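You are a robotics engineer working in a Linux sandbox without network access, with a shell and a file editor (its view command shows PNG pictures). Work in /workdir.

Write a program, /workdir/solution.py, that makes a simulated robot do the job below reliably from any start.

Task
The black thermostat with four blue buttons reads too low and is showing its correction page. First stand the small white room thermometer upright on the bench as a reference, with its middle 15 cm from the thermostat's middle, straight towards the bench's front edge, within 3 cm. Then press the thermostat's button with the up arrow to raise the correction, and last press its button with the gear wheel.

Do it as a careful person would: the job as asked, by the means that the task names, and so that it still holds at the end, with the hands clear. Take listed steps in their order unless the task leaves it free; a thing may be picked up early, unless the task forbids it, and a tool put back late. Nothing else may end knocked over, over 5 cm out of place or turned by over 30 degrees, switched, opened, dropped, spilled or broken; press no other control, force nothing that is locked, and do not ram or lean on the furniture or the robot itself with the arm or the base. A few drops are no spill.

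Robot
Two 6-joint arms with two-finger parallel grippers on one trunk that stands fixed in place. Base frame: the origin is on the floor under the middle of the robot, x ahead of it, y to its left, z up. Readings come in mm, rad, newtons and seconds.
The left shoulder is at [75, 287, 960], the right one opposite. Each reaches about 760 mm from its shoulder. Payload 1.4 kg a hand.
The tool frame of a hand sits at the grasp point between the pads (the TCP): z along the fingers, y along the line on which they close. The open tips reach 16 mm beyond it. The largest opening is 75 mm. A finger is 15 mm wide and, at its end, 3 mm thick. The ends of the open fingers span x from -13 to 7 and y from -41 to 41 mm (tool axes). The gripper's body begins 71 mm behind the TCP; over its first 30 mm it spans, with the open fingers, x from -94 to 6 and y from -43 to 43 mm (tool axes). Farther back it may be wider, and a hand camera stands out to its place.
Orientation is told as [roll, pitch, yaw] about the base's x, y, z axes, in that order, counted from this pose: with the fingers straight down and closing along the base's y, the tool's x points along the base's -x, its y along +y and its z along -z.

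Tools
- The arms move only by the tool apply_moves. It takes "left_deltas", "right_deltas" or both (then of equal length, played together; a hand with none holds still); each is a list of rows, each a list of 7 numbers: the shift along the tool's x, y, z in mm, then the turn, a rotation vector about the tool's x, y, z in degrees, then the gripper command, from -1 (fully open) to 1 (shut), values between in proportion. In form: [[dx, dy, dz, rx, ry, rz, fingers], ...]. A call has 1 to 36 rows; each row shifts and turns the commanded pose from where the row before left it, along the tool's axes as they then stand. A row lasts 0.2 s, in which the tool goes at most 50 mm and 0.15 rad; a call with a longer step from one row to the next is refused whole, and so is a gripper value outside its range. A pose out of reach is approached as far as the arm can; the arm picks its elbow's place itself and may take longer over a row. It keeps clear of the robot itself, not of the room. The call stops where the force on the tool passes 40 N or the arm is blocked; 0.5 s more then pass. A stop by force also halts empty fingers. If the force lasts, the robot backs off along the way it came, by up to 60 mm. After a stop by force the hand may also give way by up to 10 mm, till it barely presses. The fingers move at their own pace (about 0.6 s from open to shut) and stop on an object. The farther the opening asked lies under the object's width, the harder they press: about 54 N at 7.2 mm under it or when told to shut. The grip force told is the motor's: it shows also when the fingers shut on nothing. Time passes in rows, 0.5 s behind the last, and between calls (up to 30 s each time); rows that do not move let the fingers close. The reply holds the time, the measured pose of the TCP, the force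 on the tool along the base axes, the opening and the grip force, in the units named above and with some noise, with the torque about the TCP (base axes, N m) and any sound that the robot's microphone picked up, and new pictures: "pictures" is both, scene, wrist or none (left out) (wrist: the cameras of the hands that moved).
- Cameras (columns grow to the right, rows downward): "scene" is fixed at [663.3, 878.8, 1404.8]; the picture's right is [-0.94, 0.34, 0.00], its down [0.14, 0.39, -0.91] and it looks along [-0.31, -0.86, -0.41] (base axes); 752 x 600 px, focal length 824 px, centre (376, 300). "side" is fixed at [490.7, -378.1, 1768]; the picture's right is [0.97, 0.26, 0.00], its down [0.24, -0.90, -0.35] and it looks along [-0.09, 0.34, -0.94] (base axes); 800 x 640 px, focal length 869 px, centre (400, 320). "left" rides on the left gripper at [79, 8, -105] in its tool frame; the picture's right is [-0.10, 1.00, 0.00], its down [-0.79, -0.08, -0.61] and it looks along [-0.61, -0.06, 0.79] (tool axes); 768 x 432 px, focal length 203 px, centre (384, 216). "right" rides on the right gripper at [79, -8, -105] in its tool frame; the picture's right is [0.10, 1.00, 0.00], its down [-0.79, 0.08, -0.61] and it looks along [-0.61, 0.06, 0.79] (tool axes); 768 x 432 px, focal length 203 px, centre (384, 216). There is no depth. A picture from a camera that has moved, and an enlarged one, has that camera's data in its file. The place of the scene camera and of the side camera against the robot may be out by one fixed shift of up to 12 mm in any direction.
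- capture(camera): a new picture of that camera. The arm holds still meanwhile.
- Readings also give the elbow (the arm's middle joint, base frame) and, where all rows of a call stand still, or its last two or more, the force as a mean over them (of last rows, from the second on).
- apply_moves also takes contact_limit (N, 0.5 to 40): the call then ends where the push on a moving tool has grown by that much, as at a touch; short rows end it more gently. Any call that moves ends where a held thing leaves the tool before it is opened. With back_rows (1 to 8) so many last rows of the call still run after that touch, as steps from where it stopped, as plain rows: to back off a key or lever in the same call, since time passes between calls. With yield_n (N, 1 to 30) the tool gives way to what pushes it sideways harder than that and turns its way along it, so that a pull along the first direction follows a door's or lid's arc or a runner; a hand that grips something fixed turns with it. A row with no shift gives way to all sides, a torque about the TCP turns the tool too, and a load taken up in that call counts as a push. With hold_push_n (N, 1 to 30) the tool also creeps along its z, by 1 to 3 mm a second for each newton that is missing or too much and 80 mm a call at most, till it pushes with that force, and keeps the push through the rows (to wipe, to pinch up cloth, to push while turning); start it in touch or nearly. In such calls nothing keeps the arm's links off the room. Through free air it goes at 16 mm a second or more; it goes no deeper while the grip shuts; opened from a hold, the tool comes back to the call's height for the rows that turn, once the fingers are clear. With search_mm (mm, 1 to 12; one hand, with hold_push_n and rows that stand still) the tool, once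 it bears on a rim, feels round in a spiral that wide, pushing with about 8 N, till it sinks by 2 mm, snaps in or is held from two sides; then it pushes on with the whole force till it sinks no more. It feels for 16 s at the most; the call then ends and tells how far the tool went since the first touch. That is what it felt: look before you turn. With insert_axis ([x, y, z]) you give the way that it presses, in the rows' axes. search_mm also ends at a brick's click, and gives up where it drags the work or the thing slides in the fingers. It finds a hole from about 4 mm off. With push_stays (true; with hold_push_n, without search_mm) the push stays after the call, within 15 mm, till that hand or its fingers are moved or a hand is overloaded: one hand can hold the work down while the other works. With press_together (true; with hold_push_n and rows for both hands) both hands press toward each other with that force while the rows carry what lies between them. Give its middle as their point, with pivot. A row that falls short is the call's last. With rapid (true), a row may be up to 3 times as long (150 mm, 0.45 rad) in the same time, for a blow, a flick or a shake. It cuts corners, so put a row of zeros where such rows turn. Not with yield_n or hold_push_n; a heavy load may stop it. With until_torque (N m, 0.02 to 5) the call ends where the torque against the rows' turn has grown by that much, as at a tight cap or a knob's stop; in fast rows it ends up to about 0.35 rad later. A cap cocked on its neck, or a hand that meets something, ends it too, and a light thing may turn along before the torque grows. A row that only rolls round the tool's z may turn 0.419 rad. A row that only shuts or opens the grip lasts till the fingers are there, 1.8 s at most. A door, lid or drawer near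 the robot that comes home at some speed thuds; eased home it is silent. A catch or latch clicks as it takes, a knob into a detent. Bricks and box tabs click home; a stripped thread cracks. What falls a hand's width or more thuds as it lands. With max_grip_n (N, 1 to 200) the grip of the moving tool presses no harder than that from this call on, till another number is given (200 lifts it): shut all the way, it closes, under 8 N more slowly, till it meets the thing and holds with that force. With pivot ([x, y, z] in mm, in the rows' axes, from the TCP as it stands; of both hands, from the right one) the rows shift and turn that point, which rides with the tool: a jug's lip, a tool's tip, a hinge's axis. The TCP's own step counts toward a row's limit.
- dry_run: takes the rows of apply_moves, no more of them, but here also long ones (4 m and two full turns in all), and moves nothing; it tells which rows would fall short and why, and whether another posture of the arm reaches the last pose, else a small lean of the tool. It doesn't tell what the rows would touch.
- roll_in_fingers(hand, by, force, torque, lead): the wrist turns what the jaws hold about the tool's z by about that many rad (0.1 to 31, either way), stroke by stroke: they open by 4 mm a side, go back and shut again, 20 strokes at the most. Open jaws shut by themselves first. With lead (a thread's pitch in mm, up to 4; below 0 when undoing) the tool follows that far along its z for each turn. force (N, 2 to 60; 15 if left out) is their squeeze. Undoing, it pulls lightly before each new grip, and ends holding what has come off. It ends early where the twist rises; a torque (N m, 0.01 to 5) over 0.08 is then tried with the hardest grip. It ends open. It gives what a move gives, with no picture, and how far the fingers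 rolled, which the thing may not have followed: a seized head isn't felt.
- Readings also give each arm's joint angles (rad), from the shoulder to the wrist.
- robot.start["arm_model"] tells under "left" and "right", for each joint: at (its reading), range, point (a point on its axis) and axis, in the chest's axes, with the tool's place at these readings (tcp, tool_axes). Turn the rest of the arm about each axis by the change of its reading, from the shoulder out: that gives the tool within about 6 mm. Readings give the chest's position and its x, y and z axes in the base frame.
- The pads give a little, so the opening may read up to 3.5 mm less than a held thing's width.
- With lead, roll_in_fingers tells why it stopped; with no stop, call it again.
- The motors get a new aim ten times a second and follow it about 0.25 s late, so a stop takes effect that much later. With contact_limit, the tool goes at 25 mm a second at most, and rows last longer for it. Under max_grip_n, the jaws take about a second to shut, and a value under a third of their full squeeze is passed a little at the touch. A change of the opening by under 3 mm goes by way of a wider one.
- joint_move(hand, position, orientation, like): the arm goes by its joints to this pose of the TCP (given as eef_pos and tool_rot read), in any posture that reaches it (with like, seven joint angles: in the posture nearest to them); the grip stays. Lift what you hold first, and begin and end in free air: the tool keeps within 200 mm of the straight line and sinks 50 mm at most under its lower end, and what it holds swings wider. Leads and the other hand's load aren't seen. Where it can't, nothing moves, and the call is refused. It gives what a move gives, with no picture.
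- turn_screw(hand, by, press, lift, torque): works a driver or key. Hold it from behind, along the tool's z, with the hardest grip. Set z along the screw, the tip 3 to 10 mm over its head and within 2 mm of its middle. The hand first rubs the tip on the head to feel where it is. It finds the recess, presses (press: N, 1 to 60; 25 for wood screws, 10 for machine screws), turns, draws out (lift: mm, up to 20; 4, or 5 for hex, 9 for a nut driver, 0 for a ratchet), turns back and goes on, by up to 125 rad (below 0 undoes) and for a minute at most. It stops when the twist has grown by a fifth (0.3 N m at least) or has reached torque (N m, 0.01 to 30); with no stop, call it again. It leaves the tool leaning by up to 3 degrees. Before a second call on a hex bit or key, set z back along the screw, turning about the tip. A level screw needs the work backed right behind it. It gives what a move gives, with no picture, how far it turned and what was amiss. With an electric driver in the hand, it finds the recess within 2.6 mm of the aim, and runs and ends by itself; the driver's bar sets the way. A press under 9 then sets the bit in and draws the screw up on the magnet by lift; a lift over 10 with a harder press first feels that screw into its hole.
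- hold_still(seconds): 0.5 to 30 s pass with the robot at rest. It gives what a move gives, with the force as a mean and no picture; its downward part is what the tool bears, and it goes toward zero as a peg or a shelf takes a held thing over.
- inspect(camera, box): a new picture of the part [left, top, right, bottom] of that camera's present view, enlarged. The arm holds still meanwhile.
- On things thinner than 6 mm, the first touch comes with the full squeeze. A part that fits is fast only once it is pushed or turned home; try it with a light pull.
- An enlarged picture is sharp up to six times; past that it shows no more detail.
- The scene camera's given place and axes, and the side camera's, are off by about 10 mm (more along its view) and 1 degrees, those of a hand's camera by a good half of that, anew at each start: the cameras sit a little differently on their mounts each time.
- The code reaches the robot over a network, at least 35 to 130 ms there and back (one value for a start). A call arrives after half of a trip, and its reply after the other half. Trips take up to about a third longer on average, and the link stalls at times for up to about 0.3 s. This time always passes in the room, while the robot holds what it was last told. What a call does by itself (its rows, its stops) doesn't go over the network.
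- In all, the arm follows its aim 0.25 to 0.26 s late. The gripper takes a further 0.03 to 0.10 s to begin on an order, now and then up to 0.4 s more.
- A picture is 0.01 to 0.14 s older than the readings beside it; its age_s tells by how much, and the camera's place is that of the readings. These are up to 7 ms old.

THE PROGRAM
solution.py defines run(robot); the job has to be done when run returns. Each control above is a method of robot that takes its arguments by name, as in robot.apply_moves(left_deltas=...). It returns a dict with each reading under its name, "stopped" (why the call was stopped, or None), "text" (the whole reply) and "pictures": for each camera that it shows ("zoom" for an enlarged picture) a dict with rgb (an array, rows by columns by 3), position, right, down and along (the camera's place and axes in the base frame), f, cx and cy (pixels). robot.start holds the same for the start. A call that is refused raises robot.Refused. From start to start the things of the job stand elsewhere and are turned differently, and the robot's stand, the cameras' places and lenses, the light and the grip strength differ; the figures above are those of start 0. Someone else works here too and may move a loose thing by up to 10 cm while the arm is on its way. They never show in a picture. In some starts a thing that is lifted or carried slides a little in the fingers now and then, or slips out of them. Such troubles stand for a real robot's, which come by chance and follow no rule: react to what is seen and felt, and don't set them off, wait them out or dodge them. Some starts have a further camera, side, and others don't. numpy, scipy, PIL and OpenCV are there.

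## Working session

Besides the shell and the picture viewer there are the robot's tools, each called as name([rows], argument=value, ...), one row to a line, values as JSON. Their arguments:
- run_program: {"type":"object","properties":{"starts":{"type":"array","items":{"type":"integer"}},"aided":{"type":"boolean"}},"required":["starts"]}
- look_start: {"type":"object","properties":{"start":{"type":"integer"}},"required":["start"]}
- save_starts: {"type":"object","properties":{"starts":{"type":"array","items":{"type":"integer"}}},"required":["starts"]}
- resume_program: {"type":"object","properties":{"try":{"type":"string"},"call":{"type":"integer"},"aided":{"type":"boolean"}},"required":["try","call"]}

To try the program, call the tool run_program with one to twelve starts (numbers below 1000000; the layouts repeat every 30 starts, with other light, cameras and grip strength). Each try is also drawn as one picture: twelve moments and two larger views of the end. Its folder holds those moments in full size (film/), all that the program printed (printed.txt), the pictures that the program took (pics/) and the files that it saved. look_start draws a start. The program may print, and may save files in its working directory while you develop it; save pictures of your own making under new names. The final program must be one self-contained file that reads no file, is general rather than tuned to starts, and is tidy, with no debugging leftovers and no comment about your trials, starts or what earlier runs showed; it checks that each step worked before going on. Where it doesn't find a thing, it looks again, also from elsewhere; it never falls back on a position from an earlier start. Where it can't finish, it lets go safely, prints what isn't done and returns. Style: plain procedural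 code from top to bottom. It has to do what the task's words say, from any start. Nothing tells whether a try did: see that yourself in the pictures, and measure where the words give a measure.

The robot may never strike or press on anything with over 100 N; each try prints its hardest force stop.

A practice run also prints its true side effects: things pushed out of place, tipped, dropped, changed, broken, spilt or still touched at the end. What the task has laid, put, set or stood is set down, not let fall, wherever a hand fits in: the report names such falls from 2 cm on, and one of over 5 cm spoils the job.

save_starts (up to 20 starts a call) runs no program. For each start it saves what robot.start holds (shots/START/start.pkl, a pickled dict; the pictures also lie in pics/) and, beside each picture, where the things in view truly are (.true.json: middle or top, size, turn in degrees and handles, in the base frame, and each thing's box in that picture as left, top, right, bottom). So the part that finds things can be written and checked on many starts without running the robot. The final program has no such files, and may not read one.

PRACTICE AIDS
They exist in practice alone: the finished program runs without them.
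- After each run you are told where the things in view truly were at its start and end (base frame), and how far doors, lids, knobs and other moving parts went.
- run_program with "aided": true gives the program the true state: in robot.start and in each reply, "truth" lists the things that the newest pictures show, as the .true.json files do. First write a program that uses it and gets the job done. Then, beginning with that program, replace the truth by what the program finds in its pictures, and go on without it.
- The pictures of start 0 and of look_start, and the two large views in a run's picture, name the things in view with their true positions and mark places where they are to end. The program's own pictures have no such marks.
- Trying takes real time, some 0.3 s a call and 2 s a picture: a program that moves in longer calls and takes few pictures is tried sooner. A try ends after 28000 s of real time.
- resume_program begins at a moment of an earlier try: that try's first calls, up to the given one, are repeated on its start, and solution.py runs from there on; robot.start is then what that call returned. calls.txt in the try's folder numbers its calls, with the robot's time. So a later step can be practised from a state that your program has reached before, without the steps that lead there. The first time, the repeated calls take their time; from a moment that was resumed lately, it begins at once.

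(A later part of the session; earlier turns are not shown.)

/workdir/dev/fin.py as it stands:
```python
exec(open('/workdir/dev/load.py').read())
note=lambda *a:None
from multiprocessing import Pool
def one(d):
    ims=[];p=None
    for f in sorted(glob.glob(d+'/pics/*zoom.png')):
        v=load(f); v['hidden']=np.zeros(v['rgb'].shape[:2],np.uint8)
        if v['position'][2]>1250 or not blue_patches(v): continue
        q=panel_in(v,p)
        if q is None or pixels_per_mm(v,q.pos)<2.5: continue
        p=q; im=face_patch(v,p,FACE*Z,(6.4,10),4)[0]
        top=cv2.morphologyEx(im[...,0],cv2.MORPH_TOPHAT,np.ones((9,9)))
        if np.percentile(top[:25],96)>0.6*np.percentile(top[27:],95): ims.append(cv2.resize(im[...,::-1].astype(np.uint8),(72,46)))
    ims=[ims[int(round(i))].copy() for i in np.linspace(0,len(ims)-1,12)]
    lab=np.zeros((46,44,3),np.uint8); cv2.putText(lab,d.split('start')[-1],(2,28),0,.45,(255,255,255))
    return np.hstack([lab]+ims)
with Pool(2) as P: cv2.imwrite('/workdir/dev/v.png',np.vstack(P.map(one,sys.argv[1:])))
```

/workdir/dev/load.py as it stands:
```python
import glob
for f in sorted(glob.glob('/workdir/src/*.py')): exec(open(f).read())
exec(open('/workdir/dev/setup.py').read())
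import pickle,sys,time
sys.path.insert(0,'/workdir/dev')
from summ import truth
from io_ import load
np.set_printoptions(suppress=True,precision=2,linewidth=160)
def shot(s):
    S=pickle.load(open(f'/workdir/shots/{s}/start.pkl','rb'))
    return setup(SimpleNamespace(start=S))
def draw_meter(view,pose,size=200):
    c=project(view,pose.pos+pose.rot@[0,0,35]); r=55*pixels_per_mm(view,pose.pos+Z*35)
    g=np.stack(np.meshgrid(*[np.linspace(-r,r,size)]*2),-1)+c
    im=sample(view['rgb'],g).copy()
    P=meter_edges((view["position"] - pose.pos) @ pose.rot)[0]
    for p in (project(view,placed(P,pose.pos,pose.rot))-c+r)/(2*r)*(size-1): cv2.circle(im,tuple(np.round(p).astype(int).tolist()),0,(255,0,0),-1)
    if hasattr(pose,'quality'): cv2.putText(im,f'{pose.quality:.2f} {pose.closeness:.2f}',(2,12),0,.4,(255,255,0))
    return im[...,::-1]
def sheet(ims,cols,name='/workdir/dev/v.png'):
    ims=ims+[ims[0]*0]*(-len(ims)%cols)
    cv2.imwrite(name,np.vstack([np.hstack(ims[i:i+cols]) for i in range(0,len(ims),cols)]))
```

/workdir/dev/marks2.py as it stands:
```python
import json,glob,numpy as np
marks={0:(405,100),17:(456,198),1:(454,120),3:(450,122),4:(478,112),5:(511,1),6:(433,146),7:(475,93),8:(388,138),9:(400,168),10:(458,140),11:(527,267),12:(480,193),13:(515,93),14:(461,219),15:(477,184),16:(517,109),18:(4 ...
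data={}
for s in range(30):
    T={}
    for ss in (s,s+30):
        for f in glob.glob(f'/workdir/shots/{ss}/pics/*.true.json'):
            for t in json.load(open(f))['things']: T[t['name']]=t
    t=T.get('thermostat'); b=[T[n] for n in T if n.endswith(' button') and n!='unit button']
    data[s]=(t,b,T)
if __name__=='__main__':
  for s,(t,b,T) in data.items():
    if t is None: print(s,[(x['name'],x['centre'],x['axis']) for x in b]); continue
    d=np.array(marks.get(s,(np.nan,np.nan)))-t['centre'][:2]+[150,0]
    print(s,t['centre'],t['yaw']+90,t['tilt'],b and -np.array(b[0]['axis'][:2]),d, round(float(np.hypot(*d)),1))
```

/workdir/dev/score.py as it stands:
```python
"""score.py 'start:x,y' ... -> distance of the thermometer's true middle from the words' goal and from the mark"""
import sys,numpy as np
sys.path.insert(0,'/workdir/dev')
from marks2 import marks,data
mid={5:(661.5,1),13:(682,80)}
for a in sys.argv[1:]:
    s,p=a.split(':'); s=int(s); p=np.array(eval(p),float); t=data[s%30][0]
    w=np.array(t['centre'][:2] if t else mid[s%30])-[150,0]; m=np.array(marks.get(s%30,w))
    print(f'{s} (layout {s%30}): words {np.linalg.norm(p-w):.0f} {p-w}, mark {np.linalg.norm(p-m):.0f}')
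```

View /workdir/dev/v.png

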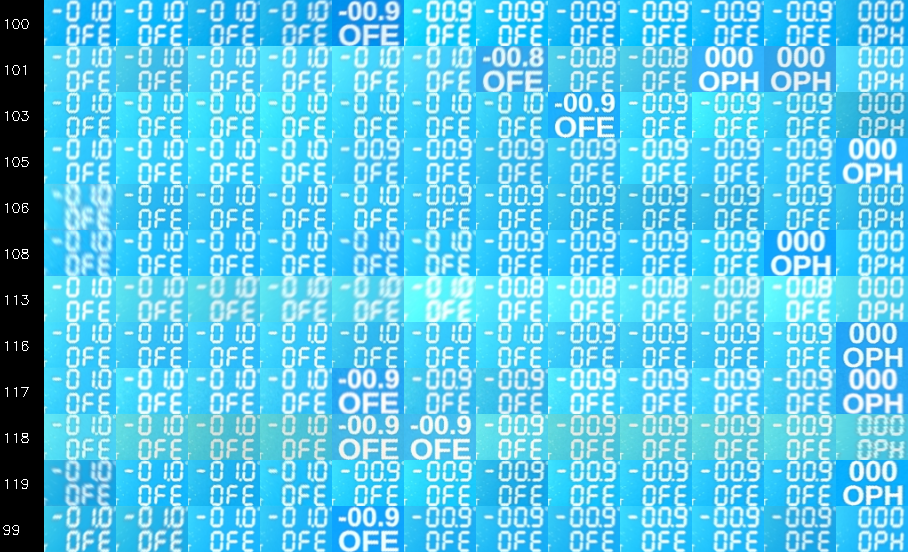

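View /workdir/runs/050_start99/film.png

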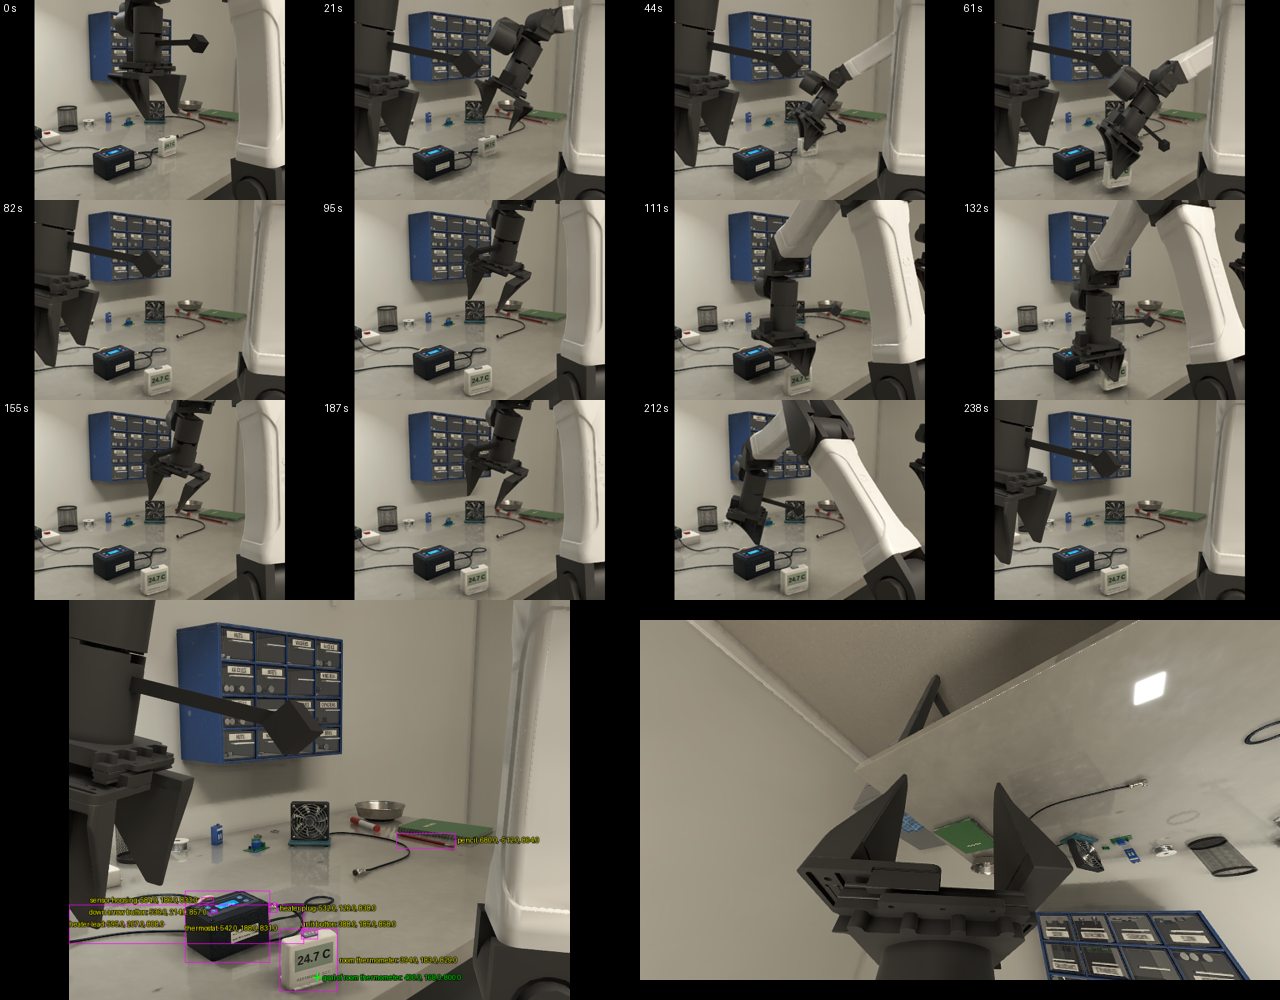

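run_program(starts=[120,121,122,123,124,125,126,127,128,132,134,137])

```text
start 120: the program ran to its end; ended at 168 s after 140 calls; force stops 0; side effects: none; picture: runs/051_start120/film.png
truly, at the start (base frame, mm): room thermometer middle [506.0, -264.0, 829.0], turned 129.0 degrees; work bench top [700.0, 50.0, 800.0], turned -90.0 degrees; up arrow button middle [569.0, 124.0, 859.0], slid to -0.0 (shut 0.0, open 1.0); settings button middle [567.0, 73.0, 857.0], slid to -0.0 (shut 0.0, open 1.0); down arrow button middle [553.0, 125.0, 860.0], slid to -0.0 (shut 0.0, open 1.0); power button middle [552.0, 73.0, 857.0], slid to -0.0 (shut 0.0, open 1.0); unit button middle [511.0, -260.0, 858.0], slid to -0.0 (shut 0.0, open 2.0); heater lock ring middle [551.0, 50.0, 834.0], turned to 0.0 degrees (shut 0.0, open 360.0); heater plug middle [551.0, 39.0, 833.0], turned 126.0 degrees; thermostat middle [558.0, 101.0, 832.0], turned -92.0 degrees; sensor housing middle [600.0, 101.0, 831.0], slid to 0.0 (shut 0.0, open 0.0); sensor cap middle [614.0, 101.0, 830.0], turned -92.0 degrees; heater lead middle [600.0, 147.0, 806.0]
truly, at the end (base frame, mm): room thermometer middle [403.0, 117.0, 829.0], turned -150.0 degrees; work bench top [700.0, 50.0, 800.0], turned -90.0 degrees; up arrow button middle [569.0, 124.0, 859.0], slid to -0.0 (shut 0.0, open 1.0); settings button middle [567.0, 73.0, 857.0], slid to -0.0 (shut 0.0, open 1.0); unit button middle [400.0, 122.0, 858.0], slid to -0.0 (shut 0.0, open 2.0); fan plug middle [616.0, -236.0, 807.0], turned 11.0 degrees; fan lock ring middle [615.0, -225.0, 808.0], turned to 360.0 degrees (shut 0.0, open 360.0)
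truly, parts that move: up arrow button slides from 0 (shut) to 1 (open) mm: -0 at the start, -0 to -0 on the way, -0 at the end; settings button slides from 0 (shut) to 1 (open) mm: -0 at the start, -0 to -0 on the way, -0 at the end; down arrow button slides from 0 (shut) to 1 (open) mm: -0 at the start, -0 to -0 on the way, -0 at the end; power button slides from 0 (shut) to 1 (open) mm: -0 at the start, -0 to -0 on the way, -0 at the end; unit button slides from 0 (shut) to 2 (open) mm: -0 at the start, -0 to -0 on the way, -0 at the end; heater lock ring turns from 0 (shut) to 360 (open) degrees: 0 at the start, 0 to 0 on the way, 0 at the end; sensor housing slides from 0 (shut) to 0 (open) mm: 0 at the start, 0 to 0 on the way, 0 at the end; output socket slides from 0 (shut) to 0 (open) mm: 0 at the start, 0 to 0 on the way, 0 at the end
Done: standing the thermometer 15 cm before the thermostat
Done: pressing the up button
Done: pressing the gear button

start 121: the program ran to its end; ended at 166 s after 154 calls; force stops 0; side effects: none; picture: runs/051_start121/film.png
truly, at the start (base frame, mm): room thermometer middle [490.0, -14.0, 829.0], turned -178.0 degrees; work bench top [700.0, 100.0, 800.0], turned -90.0 degrees; unit button middle [490.0, -8.0, 858.0], slid to -0.0 (shut 0.0, open 2.0); thermostat middle [622.0, 107.0, 830.0], turned -96.0 degrees; heater lock ring middle [611.0, 56.0, 834.0], turned to 0.0 degrees (shut 0.0, open 360.0); heater lead middle [625.0, 178.0, 806.0]; heater plug middle [610.0, 45.0, 834.0], turned 150.0 degrees; sensor housing middle [664.0, 103.0, 829.0], slid to 0.0 (shut 0.0, open 0.0)
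truly, at the end (base frame, mm): room thermometer middle [460.0, 106.0, 829.0], turned -179.0 degrees; work bench top [700.0, 100.0, 800.0], turned -90.0 degrees; up arrow button middle [635.0, 129.0, 857.0], slid to -0.0 (shut 0.0, open 1.0); settings button middle [629.0, 78.0, 856.0], slid to -0.0 (shut 0.0, open 1.0); unit button middle [460.0, 112.0, 858.0], slid to -0.0 (shut 0.0, open 2.0)
truly, parts that move: unit button slides from 0 (shut) to 2 (open) mm: -0 at the start, -0 to -0 on the way, -0 at the end; heater lock ring turns from 0 (shut) to 360 (open) degrees: 0 at the start, 0 to 0 on the way, 0 at the end; sensor housing slides from 0 (shut) to 0 (open) mm: 0 at the start, 0 to 0 on the way, 0 at the end; up arrow button slides from 0 (shut) to 1 (open) mm: -0 at the start, -0 to -0 on the way, -0 at the end; settings button slides from 0 (shut) to 1 (open) mm: -0 at the start, -0 to -0 on the way, -0 at the end; down arrow button slides from 0 (shut) to 1 (open) mm: -0 at the start, -0 to -0 on the way, -0 at the end; power button slides from 0 (shut) to 1 (open) mm: -0 at the start, -0 to -0 on the way, -0 at the end; output socket slides from 0 (shut) to 0 (open) mm: 0 at the start, 0 to 0 on the way, -0 at the end
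Done: standing the thermometer 15 cm before the thermostat
Done: pressing the up button
Done: pressing the gear button

start 122: the program ran to its end; ended at 176 s after 166 calls; force stops 0; side effects: none; picture: runs/051_start122/film.png
truly, at the start (base frame, mm): room thermometer middle [421.0, -37.0, 829.0], turned -54.0 degrees; work bench top [750.0, 100.0, 800.0], turned -90.0 degrees; up arrow button middle [602.0, 124.0, 855.0], slid to -0.0 (shut 0.0, open 1.0); settings button middle [602.0, 72.0, 855.0], slid to -0.0 (shut 0.0, open 1.0); unit button middle [416.0, -40.0, 858.0], slid to -0.0 (shut 0.0, open 2.0); down arrow button middle [587.0, 124.0, 855.0], slid to -0.0 (shut 0.0, open 1.0); power button middle [587.0, 72.0, 855.0], slid to -0.0 (shut 0.0, open 1.0); thermostat middle [594.0, 99.0, 828.0], turned -90.0 degrees; heater lock ring middle [588.0, 47.0, 832.0], turned to 0.0 degrees (shut 0.0, open 360.0); heater plug middle [588.0, 36.0, 832.0], turned 94.0 degrees; sensor housing middle [636.0, 100.0, 829.0], slid to 0.0 (shut 0.0, open 0.0); sensor cap middle [649.0, 100.0, 829.0], turned -90.0 degrees; heater lead middle [519.0, -59.0, 818.0]
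truly, at the end (base frame, mm): room thermometer middle [434.0, 98.0, 829.0], turned -54.0 degrees; work bench top [750.0, 100.0, 800.0], turned -90.0 degrees; up arrow button middle [603.0, 123.0, 855.0], slid to -0.0 (shut 0.0, open 1.0); settings button middle [603.0, 72.0, 855.0], slid to -0.0 (shut 0.0, open 1.0); unit button middle [429.0, 95.0, 858.0], slid to -0.0 (shut 0.0, open 2.0)
truly, parts that move: up arrow button slides from 0 (shut) to 1 (open) mm: -0 at the start, -0 to -0 on the way, -0 at the end; settings button slides from 0 (shut) to 1 (open) mm: -0 at the start, -0 to -0 on the way, -0 at the end; unit button slides from 0 (shut) to 2 (open) mm: -0 at the start, -0 to -0 on the way, -0 at the end; down arrow button slides from 0 (shut) to 1 (open) mm: -0 at the start, -0 to -0 on the way, -0 at the end; power button slides from 0 (shut) to 1 (open) mm: -0 at the start, -0 to -0 on the way, -0 at the end; heater lock ring turns from 0 (shut) to 360 (open) degrees: 0 at the start, 0 to 0 on the way, 0 at the end; sensor housing slides from 0 (shut) to 0 (open) mm: 0 at the start, 0 to 0 on the way, 0 at the end; output socket slides from 0 (shut) to 0 (open) mm: -0 at the start, -0 to -0 on the way, -0 at the end
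Done: standing the thermometer 15 cm before the thermostat
Done: pressing the up button
Done: pressing the gear button

start 123: the program ran to its end; ended at 158 s after 129 calls; force stops 0; side effects: none; picture: runs/051_start123/film.png
truly, at the start (base frame, mm): room thermometer middle [470.0, -79.0, 829.0], turned -165.0 degrees; work bench top [650.0, 100.0, 800.0], turned -90.0 degrees; up arrow button middle [611.0, 144.0, 855.0], slid to -0.0 (shut 0.0, open 1.0); settings button middle [610.0, 93.0, 855.0], slid to -0.0 (shut 0.0, open 1.0); unit button middle [468.0, -73.0, 858.0], slid to -0.0 (shut 0.0, open 2.0); down arrow button middle [596.0, 145.0, 855.0], slid to -0.0 (shut 0.0, open 1.0); power button middle [595.0, 93.0, 855.0], slid to -0.0 (shut 0.0, open 1.0); heater lead middle [584.0, 178.0, 806.0]; heater lock ring middle [595.0, 68.0, 832.0], turned to 0.0 degrees (shut 0.0, open 360.0); thermostat middle [602.0, 120.0, 828.0], turned -92.0 degrees; heater plug middle [594.0, 58.0, 832.0], turned 92.0 degrees; sensor housing middle [644.0, 119.0, 829.0], slid to 0.0 (shut 0.0, open 0.0); sensor cap middle [658.0, 119.0, 829.0], turned -92.0 degrees; pencil middle [630.0, -512.0, 804.0], turned -4.0 degrees; fan plug middle [566.0, -186.0, 807.0], turned 11.0 degrees; supply lead middle [666.0, 54.0, 807.0]
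truly, at the end (base frame, mm): room thermometer middle [454.0, 125.0, 829.0], turned -146.0 degrees; work bench top [650.0, 100.0, 800.0], turned -90.0 degrees; up arrow button middle [612.0, 144.0, 855.0], slid to -0.0 (shut 0.0, open 1.0); settings button middle [610.0, 93.0, 855.0], slid to -0.0 (shut 0.0, open 1.0); unit button middle [451.0, 130.0, 858.0], slid to -0.0 (shut 0.0, open 2.0); pencil middle [630.0, -512.0, 804.0], turned -4.0 degrees; cross screwdriver middle [570.0, 700.0, 815.0], turned -78.0 degrees; warming plate middle [665.0, 460.0, 808.0], turned -90.0 degrees; fan plug middle [566.0, -186.0, 807.0], turned 11.0 degrees; fan lock ring middle [565.0, -175.0, 808.0], turned to 360.0 degrees (shut 0.0, open 360.0)
truly, parts that move: up arrow button slides from 0 (shut) to 1 (open) mm: -0 at the start, -0 to -0 on the way, -0 at the end; settings button slides from 0 (shut) to 1 (open) mm: -0 at the start, -0 to -0 on the way, -0 at the end; unit button slides from 0 (shut) to 2 (open) mm: -0 at the start, -0 to -0 on the way, -0 at the end; down arrow button slides from 0 (shut) to 1 (open) mm: -0 at the start, -0 to -0 on the way, -0 at the end; power button slides from 0 (shut) to 1 (open) mm: -0 at the start, -0 to -0 on the way, -0 at the end; heater lock ring turns from 0 (shut) to 360 (open) degrees: 0 at the start, 0 to 0 on the way, 0 at the end; sensor housing slides from 0 (shut) to 0 (open) mm: 0 at the start, 0 to 0 on the way, 0 at the end; output socket slides from 0 (shut) to 0 (open) mm: 0 at the start, 0 to 0 on the way, 0 at the end
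Done: standing the thermometer 15 cm before the thermostat
Done: pressing the up button
Done: pressing the gear button

start 124: the program ran to its end; ended at 167 s after 135 calls; force stops 0; side effects: none; picture: runs/051_start124/film.png
truly, at the start (base frame, mm): room thermometer middle [542.0, -119.0, 829.0], turned 37.0 degrees; work bench top [700.0, 50.0, 800.0], turned -90.0 degrees; heater lead middle [623.0, 138.0, 807.0]; heater lock ring middle [635.0, 51.0, 832.0], turned to 0.0 degrees (shut 0.0, open 360.0); thermostat middle [649.0, 101.0, 828.0], turned -99.0 degrees; heater plug middle [633.0, 40.0, 832.0], turned 94.0 degrees; unit button middle [546.0, -124.0, 858.0], slid to -0.0 (shut 0.0, open 2.0)
truly, at the end (base frame, mm): room thermometer middle [492.0, 110.0, 829.0], turned 38.0 degrees; work bench top [700.0, 50.0, 800.0], turned -90.0 degrees; up arrow button middle [661.0, 124.0, 855.0], slid to -0.0 (shut 0.0, open 1.0); settings button middle [653.0, 74.0, 855.0], slid to -0.0 (shut 0.0, open 1.0); unit button middle [495.0, 105.0, 858.0], slid to -0.0 (shut 0.0, open 2.0); cross screwdriver middle [620.0, 650.0, 815.0], turned -78.0 degrees
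truly, parts that move: heater lock ring turns from 0 (shut) to 360 (open) degrees: 0 at the start, 0 to 0 on the way, 0 at the end; unit button slides from 0 (shut) to 2 (open) mm: -0 at the start, -0 to -0 on the way, -0 at the end; up arrow button slides from 0 (shut) to 1 (open) mm: -0 at the start, -0 to -0 on the way, -0 at the end; settings button slides from 0 (shut) to 1 (open) mm: -0 at the start, -0 to -0 on the way, -0 at the end; down arrow button slides from 0 (shut) to 1 (open) mm: -0 at the start, -0 to -0 on the way, -0 at the end; power button slides from 0 (shut) to 1 (open) mm: -0 at the start, -0 to -0 on the way, -0 at the end; output socket slides from 0 (shut) to 0 (open) mm: 0 at the start, 0 to 0 on the way, 0 at the end; sensor housing slides from 0 (shut) to 0 (open) mm: 0 at the start, 0 to 0 on the way, 0 at the end
Done: standing the thermometer 15 cm before the thermostat
Done: pressing the up button
Done: pressing the gear button

start 125: the program ran to its end; ended at 242 s after 179 calls; force stops 0; side effects: none; picture: runs/051_start125/film.png
truly, at the start (base frame, mm): room thermometer middle [567.0, -221.0, 829.0], turned -41.0 degrees; work bench top [750.0, 100.0, 800.0], turned -90.0 degrees; unit button middle [563.0, -225.0, 858.0], slid to -0.0 (shut 0.0, open 2.0)
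truly, at the end (base frame, mm): room thermometer middle [515.0, 5.0, 829.0], turned -1.0 degrees; work bench top [750.0, 100.0, 800.0], turned -90.0 degrees; up arrow button middle [669.0, 26.0, 855.0], slid to -0.0 (shut 0.0, open 1.0)
truly, parts that move: unit button slides from 0 (shut) to 2 (open) mm: -0 at the start, -0 to -0 on the way, -0 at the end; up arrow button slides from 0 (shut) to 1 (open) mm: -0 at the start, -0 to -0 on the way, -0 at the end; settings button slides from 0 (shut) to 1 (open) mm: -0 at the start, -0 to -0 on the way, -0 at the end; down arrow button slides from 0 (shut) to 1 (open) mm: -0 at the start, -0 to -0 on the way, -0 at the end; power button slides from 0 (shut) to 1 (open) mm: -0 at the start, -0 to -0 on the way, -0 at the end; heater lock ring turns from 0 (shut) to 360 (open) degrees: 0 at the start, 0 to 0 on the way, 0 at the end; output socket slides from 0 (shut) to 0 (open) mm: 0 at the start, 0 to 0 on the way, 0 at the end; fan lock ring turns from 0 (shut) to 360 (open) degrees: 360 at the start, 360 to 360 on the way, 360 at the end
Done: standing the thermometer 15 cm before the thermostat
Done: pressing the up button
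Done: pressing the gear button

start 126: the program ran to its end; ended at 167 s after 146 calls; force stops 0; side effects: none; picture: runs/051_start126/film.png
truly, at the start (base frame, mm): room thermometer middle [525.0, -162.0, 829.0], turned -155.0 degrees; work bench top [700.0, 150.0, 800.0], turned -90.0 degrees; heater lock ring middle [598.0, 84.0, 834.0], turned to 0.0 degrees (shut 0.0, open 360.0); heater plug middle [597.0, 74.0, 834.0], turned 151.0 degrees; thermostat middle [608.0, 136.0, 831.0], turned -94.0 degrees; heater lead middle [627.0, 224.0, 806.0]; unit button middle [523.0, -156.0, 858.0], slid to -0.0 (shut 0.0, open 2.0); sensor housing middle [650.0, 133.0, 829.0], slid to 0.0 (shut 0.0, open 0.0); sensor cap middle [663.0, 132.0, 829.0], turned -94.0 degrees; pencil middle [680.0, -462.0, 804.0], turned -4.0 degrees
truly, at the end (base frame, mm): room thermometer middle [449.0, 142.0, 829.0], turned -135.0 degrees; work bench top [700.0, 150.0, 800.0], turned -90.0 degrees; up arrow button middle [619.0, 158.0, 857.0], slid to -0.0 (shut 0.0, open 1.0); unit button middle [445.0, 147.0, 858.0], slid to -0.0 (shut 0.0, open 2.0); pencil middle [680.0, -462.0, 804.0], turned -4.0 degrees
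truly, parts that move: heater lock ring turns from 0 (shut) to 360 (open) degrees: 0 at the start, 0 to 0 on the way, 0 at the end; unit button slides from 0 (shut) to 2 (open) mm: -0 at the start, -0 to -0 on the way, -0 at the end; sensor housing slides from 0 (shut) to 0 (open) mm: 0 at the start, 0 to 0 on the way, 0 at the end; up arrow button slides from 0 (shut) to 1 (open) mm: -0 at the start, -0 to -0 on the way, -0 at the end; settings button slides from 0 (shut) to 1 (open) mm: -0 at the start, -0 to -0 on the way, -0 at the end; down arrow button slides from 0 (shut) to 1 (open) mm: -0 at the start, -0 to -0 on the way, -0 at the end; power button slides from 0 (shut) to 1 (open) mm: -0 at the start, -0 to -0 on the way, -0 at the end; output socket slides from 0 (shut) to 0 (open) mm: 0 at the start, 0 to 0 on the way, 0 at the end
Done: standing the thermometer 15 cm before the thermostat
Done: pressing the up button
Done: pressing the gear button

start 127: the program ran to its end; ended at 224 s after 166 calls; force stops 0; side effects: none; picture: runs/051_start127/film.png
truly, at the start (base frame, mm): room thermometer middle [527.0, -103.0, 829.0], turned -29.0 degrees; work bench top [700.0, 50.0, 800.0], turned -90.0 degrees; up arrow button middle [661.0, 104.0, 855.0], slid to -0.0 (shut 0.0, open 1.0); settings button middle [654.0, 53.0, 855.0], slid to -0.0 (shut 0.0, open 1.0); unit button middle [524.0, -108.0, 858.0], slid to -0.0 (shut 0.0, open 2.0); down arrow button middle [646.0, 106.0, 855.0], slid to -0.0 (shut 0.0, open 1.0); power button middle [639.0, 55.0, 855.0], slid to -0.0 (shut 0.0, open 1.0); heater lead middle [629.0, 131.0, 806.0]; heater lock ring middle [636.0, 30.0, 832.0], turned to 0.0 degrees (shut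 0.0, open 360.0); thermostat middle [649.0, 81.0, 828.0], turned -98.0 degrees; heater plug middle [635.0, 20.0, 832.0], turned 90.0 degrees; sensor housing middle [691.0, 76.0, 829.0], slid to 0.0 (shut 0.0, open 0.0); sensor cap middle [704.0, 74.0, 829.0], turned -98.0 degrees
truly, at the end (base frame, mm): room thermometer middle [492.0, 87.0, 829.0], turned 28.0 degrees; work bench top [700.0, 50.0, 800.0], turned -90.0 degrees; up arrow button middle [661.0, 104.0, 855.0], slid to -0.0 (shut 0.0, open 1.0); settings button middle [654.0, 53.0, 855.0], slid to -0.0 (shut 0.0, open 1.0); cross screwdriver middle [620.0, 650.0, 815.0], turned -78.0 degrees
truly, parts that move: up arrow button slides from 0 (shut) to 1 (open) mm: -0 at the start, -0 to -0 on the way, -0 at the end; settings button slides from 0 (shut) to 1 (open) mm: -0 at the start, -0 to -0 on the way, -0 at the end; unit button slides from 0 (shut) to 2 (open) mm: -0 at the start, -0 to -0 on the way, -0 at the end; down arrow button slides from 0 (shut) to 1 (open) mm: -0 at the start, -0 to -0 on the way, -0 at the end; power button slides from 0 (shut) to 1 (open) mm: -0 at the start, -0 to -0 on the way, -0 at the end; heater lock ring turns from 0 (shut) to 360 (open) degrees: 0 at the start, 0 to 0 on the way, 0 at the end; sensor housing slides from 0 (shut) to 0 (open) mm: 0 at the start, 0 to 0 on the way, 0 at the end; output socket slides from 0 (shut) to 0 (open) mm: 0 at the start, 0 to 0 on the way, 0 at the end
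Done: standing the thermometer 15 cm before the thermostat
Done: pressing the up button
Done: pressing the gear button

start 128: the program ran to its end; ended at 187 s after 152 calls; force stops 0; side effects: none; picture: runs/051_start128/film.png
truly, at the start (base frame, mm): room thermometer middle [445.0, -178.0, 829.0], turned -39.0 degrees; work bench top [700.0, 100.0, 800.0], turned -90.0 degrees; up arrow button middle [555.0, 165.0, 860.0], slid to -0.0 (shut 0.0, open 1.0); settings button middle [552.0, 114.0, 857.0], slid to -0.0 (shut 0.0, open 1.0); down arrow button middle [540.0, 166.0, 860.0], slid to -0.0 (shut 0.0, open 1.0); power button middle [537.0, 114.0, 858.0], slid to -0.0 (shut 0.0, open 1.0); thermostat middle [544.0, 142.0, 832.0], turned -93.0 degrees; heater lock ring middle [536.0, 90.0, 834.0], turned to 0.0 degrees (shut 0.0, open 360.0); heater plug middle [535.0, 80.0, 833.0], turned 125.0 degrees; unit button middle [441.0, -183.0, 858.0], slid to -0.0 (shut 0.0, open 2.0); sensor housing middle [586.0, 141.0, 831.0], slid to 0.0 (shut 0.0, open 0.0); sensor cap middle [600.0, 140.0, 830.0], turned -93.0 degrees; heater lead middle [600.0, 197.0, 805.0]
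truly, at the end (base frame, mm): room thermometer middle [386.0, 153.0, 829.0], turned 43.0 degrees; work bench top [700.0, 100.0, 800.0], turned -90.0 degrees; up arrow button middle [555.0, 165.0, 859.0], slid to -0.0 (shut 0.0, open 1.0); settings button middle [552.0, 114.0, 857.0], slid to -0.0 (shut 0.0, open 1.0); unit button middle [390.0, 149.0, 858.0], slid to -0.0 (shut 0.0, open 2.0); down arrow button middle [540.0, 166.0, 860.0], slid to -0.0 (shut 0.0, open 1.0); thermostat middle [544.0, 142.0, 832.0], turned -93.0 degrees; pencil middle [680.0, -512.0, 804.0], turned -4.0 degrees
truly, parts that move: up arrow button slides from 0 (shut) to 1 (open) mm: -0 at the start, -0 to -0 on the way, -0 at the end; settings button slides from 0 (shut) to 1 (open) mm: -0 at the start, -0 to 0.3 on the way, -0 at the end; down arrow button slides from 0 (shut) to 1 (open) mm: -0 at the start, -0 to -0 on the way, -0 at the end; power button slides from 0 (shut) to 1 (open) mm: -0 at the start, -0 to -0 on the way, -0 at the end; heater lock ring turns from 0 (shut) to 360 (open) degrees: 0 at the start, 0 to 0 on the way, 0 at the end; unit button slides from 0 (shut) to 2 (open) mm: -0 at the start, -0 to -0 on the way, -0 at the end; sensor housing slides from 0 (shut) to 0 (open) mm: 0 at the start, 0 to 0 on the way, 0 at the end; output socket slides from 0 (shut) to 0 (open) mm: 0 at the start, 0 to 0 on the way, 0 at the end
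Done: standing the thermometer 15 cm before the thermostat
Done: pressing the up button
Done: pressing the gear button

start 132: the program ran to its end; ended at 147 s after 131 calls; force stops 0; side effects: none; picture: runs/051_start132/film.png
truly, at the start (base frame, mm): room thermometer middle [561.0, 6.0, 829.0], turned -8.0 degrees; work bench top [700.0, 150.0, 800.0], turned -90.0 degrees; up arrow button middle [654.0, 209.0, 857.0], slid to -0.0 (shut 0.0, open 1.0); settings button middle [649.0, 157.0, 856.0], slid to -0.0 (shut 0.0, open 1.0); fan plug middle [616.0, -136.0, 807.0], turned 11.0 degrees; fan lock ring middle [615.0, -125.0, 808.0], turned to 360.0 degrees (shut 0.0, open 360.0); pencil middle [680.0, -462.0, 804.0], turned -4.0 degrees; unit button middle [560.0, 0.0, 858.0], slid to -0.0 (shut 0.0, open 2.0); fan lead middle [732.0, -332.0, 802.0]; down arrow button middle [639.0, 210.0, 858.0], slid to -0.0 (shut 0.0, open 1.0); power button middle [635.0, 158.0, 857.0], slid to -0.0 (shut 0.0, open 1.0); heater lead middle [628.0, 232.0, 806.0]; heater lock ring middle [632.0, 134.0, 834.0], turned to 0.0 degrees (shut 0.0, open 360.0); thermostat middle [643.0, 185.0, 830.0], turned -95.0 degrees; heater plug middle [631.0, 123.0, 833.0], turned 144.0 degrees; sensor housing middle [684.0, 182.0, 830.0], slid to 0.0 (shut 0.0, open 0.0)
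truly, at the end (base frame, mm): room thermometer middle [481.0, 192.0, 829.0], turned -9.0 degrees; work bench top [700.0, 150.0, 800.0], turned -90.0 degrees; up arrow button middle [654.0, 208.0, 857.0], slid to -0.0 (shut 0.0, open 1.0); unit button middle [481.0, 186.0, 858.0], slid to -0.0 (shut 0.0, open 2.0); pencil middle [680.0, -462.0, 804.0], turned -4.0 degrees
truly, parts that move: up arrow button slides from 0 (shut) to 1 (open) mm: -0 at the start, -0 to -0 on the way, -0 at the end; settings button slides from 0 (shut) to 1 (open) mm: -0 at the start, -0 to -0 on the way, -0 at the end; fan lock ring turns from 0 (shut) to 360 (open) degrees: 360 at the start, 360 to 360 on the way, 360 at the end; unit button slides from 0 (shut) to 2 (open) mm: -0 at the start, -0 to -0 on the way, -0 at the end; down arrow button slides from 0 (shut) to 1 (open) mm: -0 at the start, -0 to -0 on the way, -0 at the end; power button slides from 0 (shut) to 1 (open) mm: -0 at the start, -0 to -0 on the way, -0 at the end; heater lock ring turns from 0 (shut) to 360 (open) degrees: 0 at the start, 0 to 0 on the way, 0 at the end; sensor housing slides from 0 (shut) to 0 (open) mm: 0 at the start, 0 to 0 on the way, 0 at the end
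Done: standing the thermometer 15 cm before the thermostat
Done: pressing the up button
Done: pressing the gear button

start 134: the program ran to its end; ended at 149 s after 131 calls; force stops 0; side effects: none; picture: runs/051_start134/film.png
truly, at the start (base frame, mm): room thermometer middle [555.0, 100.0, 829.0], turned 2.0 degrees; work bench top [700.0, 150.0, 800.0], turned -90.0 degrees; up arrow button middle [628.0, 256.0, 859.0], slid to -0.0 (shut 0.0, open 1.0); settings button middle [630.0, 205.0, 857.0], slid to -0.0 (shut 0.0, open 1.0); fan plug middle [616.0, -136.0, 807.0], turned 11.0 degrees; fan lock ring middle [615.0, -125.0, 808.0], turned to 360.0 degrees (shut 0.0, open 360.0); unit button middle [555.0, 94.0, 858.0], slid to -0.0 (shut 0.0, open 2.0); pencil middle [680.0, -462.0, 804.0], turned -4.0 degrees; down arrow button middle [612.0, 255.0, 859.0], slid to -0.0 (shut 0.0, open 1.0); power button middle [615.0, 204.0, 858.0], slid to -0.0 (shut 0.0, open 1.0); fan lead middle [732.0, -332.0, 802.0]; thermostat middle [619.0, 232.0, 831.0], turned -87.0 degrees; heater lock ring middle [615.0, 180.0, 834.0], turned to 0.0 degrees (shut 0.0, open 360.0); heater plug middle [616.0, 169.0, 834.0], turned 148.0 degrees; heater lead middle [632.0, 239.0, 807.0]; sensor housing middle [660.0, 235.0, 830.0], slid to 0.0 (shut 0.0, open 0.0)
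truly, at the end (base frame, mm): room thermometer middle [462.0, 229.0, 829.0], turned 2.0 degrees; work bench top [700.0, 150.0, 800.0], turned -90.0 degrees; up arrow button middle [628.0, 256.0, 859.0], slid to -0.0 (shut 0.0, open 1.0); settings button middle [630.0, 205.0, 857.0], slid to -0.0 (shut 0.0, open 1.0); unit button middle [463.0, 223.0, 858.0], slid to -0.0 (shut 0.0, open 2.0); down arrow button middle [613.0, 255.0, 859.0], slid to -0.0 (shut 0.0, open 1.0); pencil middle [680.0, -462.0, 804.0], turned -4.0 degrees; thermostat middle [619.0, 232.0, 831.0], turned -87.0 degrees; power button middle [615.0, 204.0, 858.0], slid to -0.0 (shut 0.0, open 1.0)
truly, parts that move: up arrow button slides from 0 (shut) to 1 (open) mm: -0 at the start, -0 to 0.1 on the way, -0 at the end; settings button slides from 0 (shut) to 1 (open) mm: -0 at the start, -0 to 0.1 on the way, -0 at the end; fan lock ring turns from 0 (shut) to 360 (open) degrees: 360 at the start, 360 to 360 on the way, 360 at the end; unit button slides from 0 (shut) to 2 (open) mm: -0 at the start, -0 to -0 on the way, -0 at the end; down arrow button slides from 0 (shut) to 1 (open) mm: -0 at the start, -0 to -0 on the way, -0 at the end; power button slides from 0 (shut) to 1 (open) mm: -0 at the start, -0 to -0 on the way, -0 at the end; heater lock ring turns from 0 (shut) to 360 (open) degrees: 0 at the start, 0 to 0 on the way, 0 at the end; sensor housing slides from 0 (shut) to 0 (open) mm: 0 at the start, 0 to 0 on the way, 0 at the end
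Done: standing the thermometer 15 cm before the thermostat
Done: pressing the up button
Done: pressing the gear button

start 137: the program ran to its end; ended at 141 s after 143 calls; force stops 0; side effects: none; picture: runs/051_start137/film.png
truly, at the start (base frame, mm): room thermometer middle [529.0, 58.0, 829.0], turned 155.0 degrees; work bench top [700.0, 150.0, 800.0], turned -90.0 degrees; up arrow button middle [639.0, 205.0, 857.0], slid to -0.0 (shut 0.0, open 1.0); settings button middle [634.0, 154.0, 856.0], slid to -0.0 (shut 0.0, open 1.0); fan plug middle [616.0, -136.0, 807.0], turned 11.0 degrees; fan lock ring middle [615.0, -125.0, 808.0], turned to 360.0 degrees (shut 0.0, open 360.0); unit button middle [532.0, 63.0, 858.0], slid to -0.0 (shut 0.0, open 2.0); pencil middle [680.0, -462.0, 804.0], turned -4.0 degrees; fan lead middle [732.0, -332.0, 802.0]; down arrow button middle [624.0, 207.0, 858.0], slid to -0.0 (shut 0.0, open 1.0); power button middle [619.0, 155.0, 857.0], slid to -0.0 (shut 0.0, open 1.0); thermostat middle [627.0, 182.0, 830.0], turned -95.0 degrees; heater lock ring middle [616.0, 131.0, 834.0], turned to 0.0 degrees (shut 0.0, open 360.0); heater lead middle [622.0, 234.0, 806.0]; heater plug middle [615.0, 120.0, 834.0], turned 148.0 degrees; sensor housing middle [669.0, 179.0, 829.0], slid to 0.0 (shut 0.0, open 0.0)
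truly, at the end (base frame, mm): room thermometer middle [467.0, 182.0, 829.0], turned 156.0 degrees; work bench top [700.0, 150.0, 800.0], turned -90.0 degrees; unit button middle [469.0, 188.0, 858.0], slid to -0.0 (shut 0.0, open 2.0); pencil middle [680.0, -462.0, 804.0], turned -4.0 degrees
truly, parts that move: up arrow button slides from 0 (shut) to 1 (open) mm: -0 at the start, -0 to -0 on the way, -0 at the end; settings button slides from 0 (shut) to 1 (open) mm: -0 at the start, -0 to -0 on the way, -0 at the end; fan lock ring turns from 0 (shut) to 360 (open) degrees: 360 at the start, 360 to 360 on the way, 360 at the end; unit button slides from 0 (shut) to 2 (open) mm: -0 at the start, -0 to -0 on the way, -0 at the end; down arrow button slides from 0 (shut) to 1 (open) mm: -0 at the start, -0 to -0 on the way, -0 at the end; power button slides from 0 (shut) to 1 (open) mm: -0 at the start, -0 to -0 on the way, -0 at the end; heater lock ring turns from 0 (shut) to 360 (open) degrees: 0 at the start, 0 to 0 on the way, 0 at the end; sensor housing slides from 0 (shut) to 0 (open) mm: 0 at the start, 0 to 0 on the way, 0 at the end
Done: standing the thermometer 15 cm before the thermostat
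Done: pressing the up button
Done: pressing the gear button
```

```bash
cd /workdir; python3 dev/fin.py runs/051_*
```

```text
(no output)
```

View /workdir/dev/v.png

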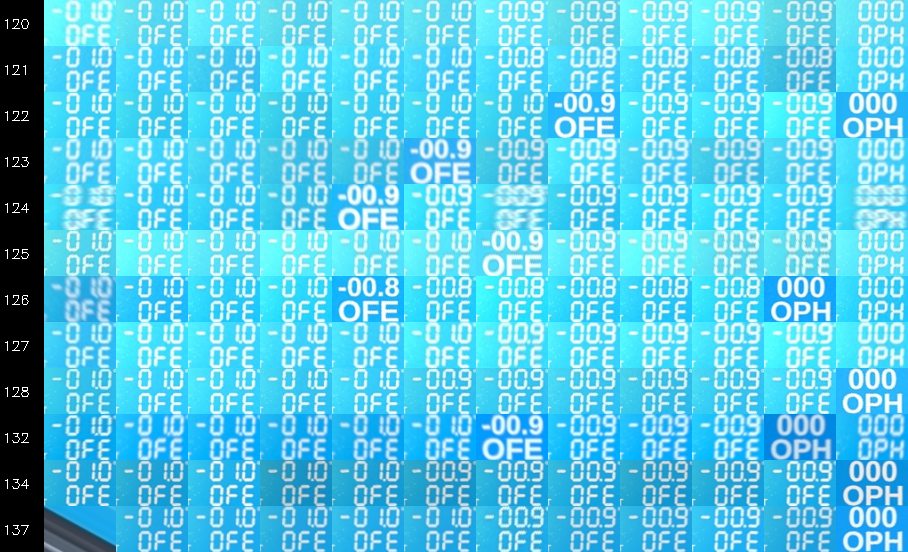

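```bash
cd /workdir && wc -l solution.py && grep -n "DEBUG\|truth\|open(\|pickle" solution.py | head; python3 dev/score.py 120:403,117 121:460,106 122:434,98 123:454,125 124:492,110 125:515,5 126:449,142 127:492,87 128:386,153 132:481,192 134:462,229 137:467,182; ls runs | tail -3
```

```text
1426 solution.py
120 (layout 0): words 17 [-5. 16.], mark 17
121 (layout 1): words 12 [-12.  -1.], mark 15
122 (layout 2): words 10 [-10.  -1.], mark 10
123 (layout 3): words 5 [2. 5.], mark 5
124 (layout 4): words 11 [-7.  9.], mark 14
125 (layout 5): words 5 [3.5 4. ], mark 6
126 (layout 6): words 11 [-9.  6.], mark 16
127 (layout 7): words 9 [-7.  6.], mark 18
128 (layout 8): words 14 [-8. 11.], mark 15
132 (layout 12): words 14 [-12.   7.], mark 1
134 (layout 14): words 8 [-7. -3.], mark 10
137 (layout 17): words 10 [-10.   0.], mark 19
051_start132
051_start134
051_start137
```

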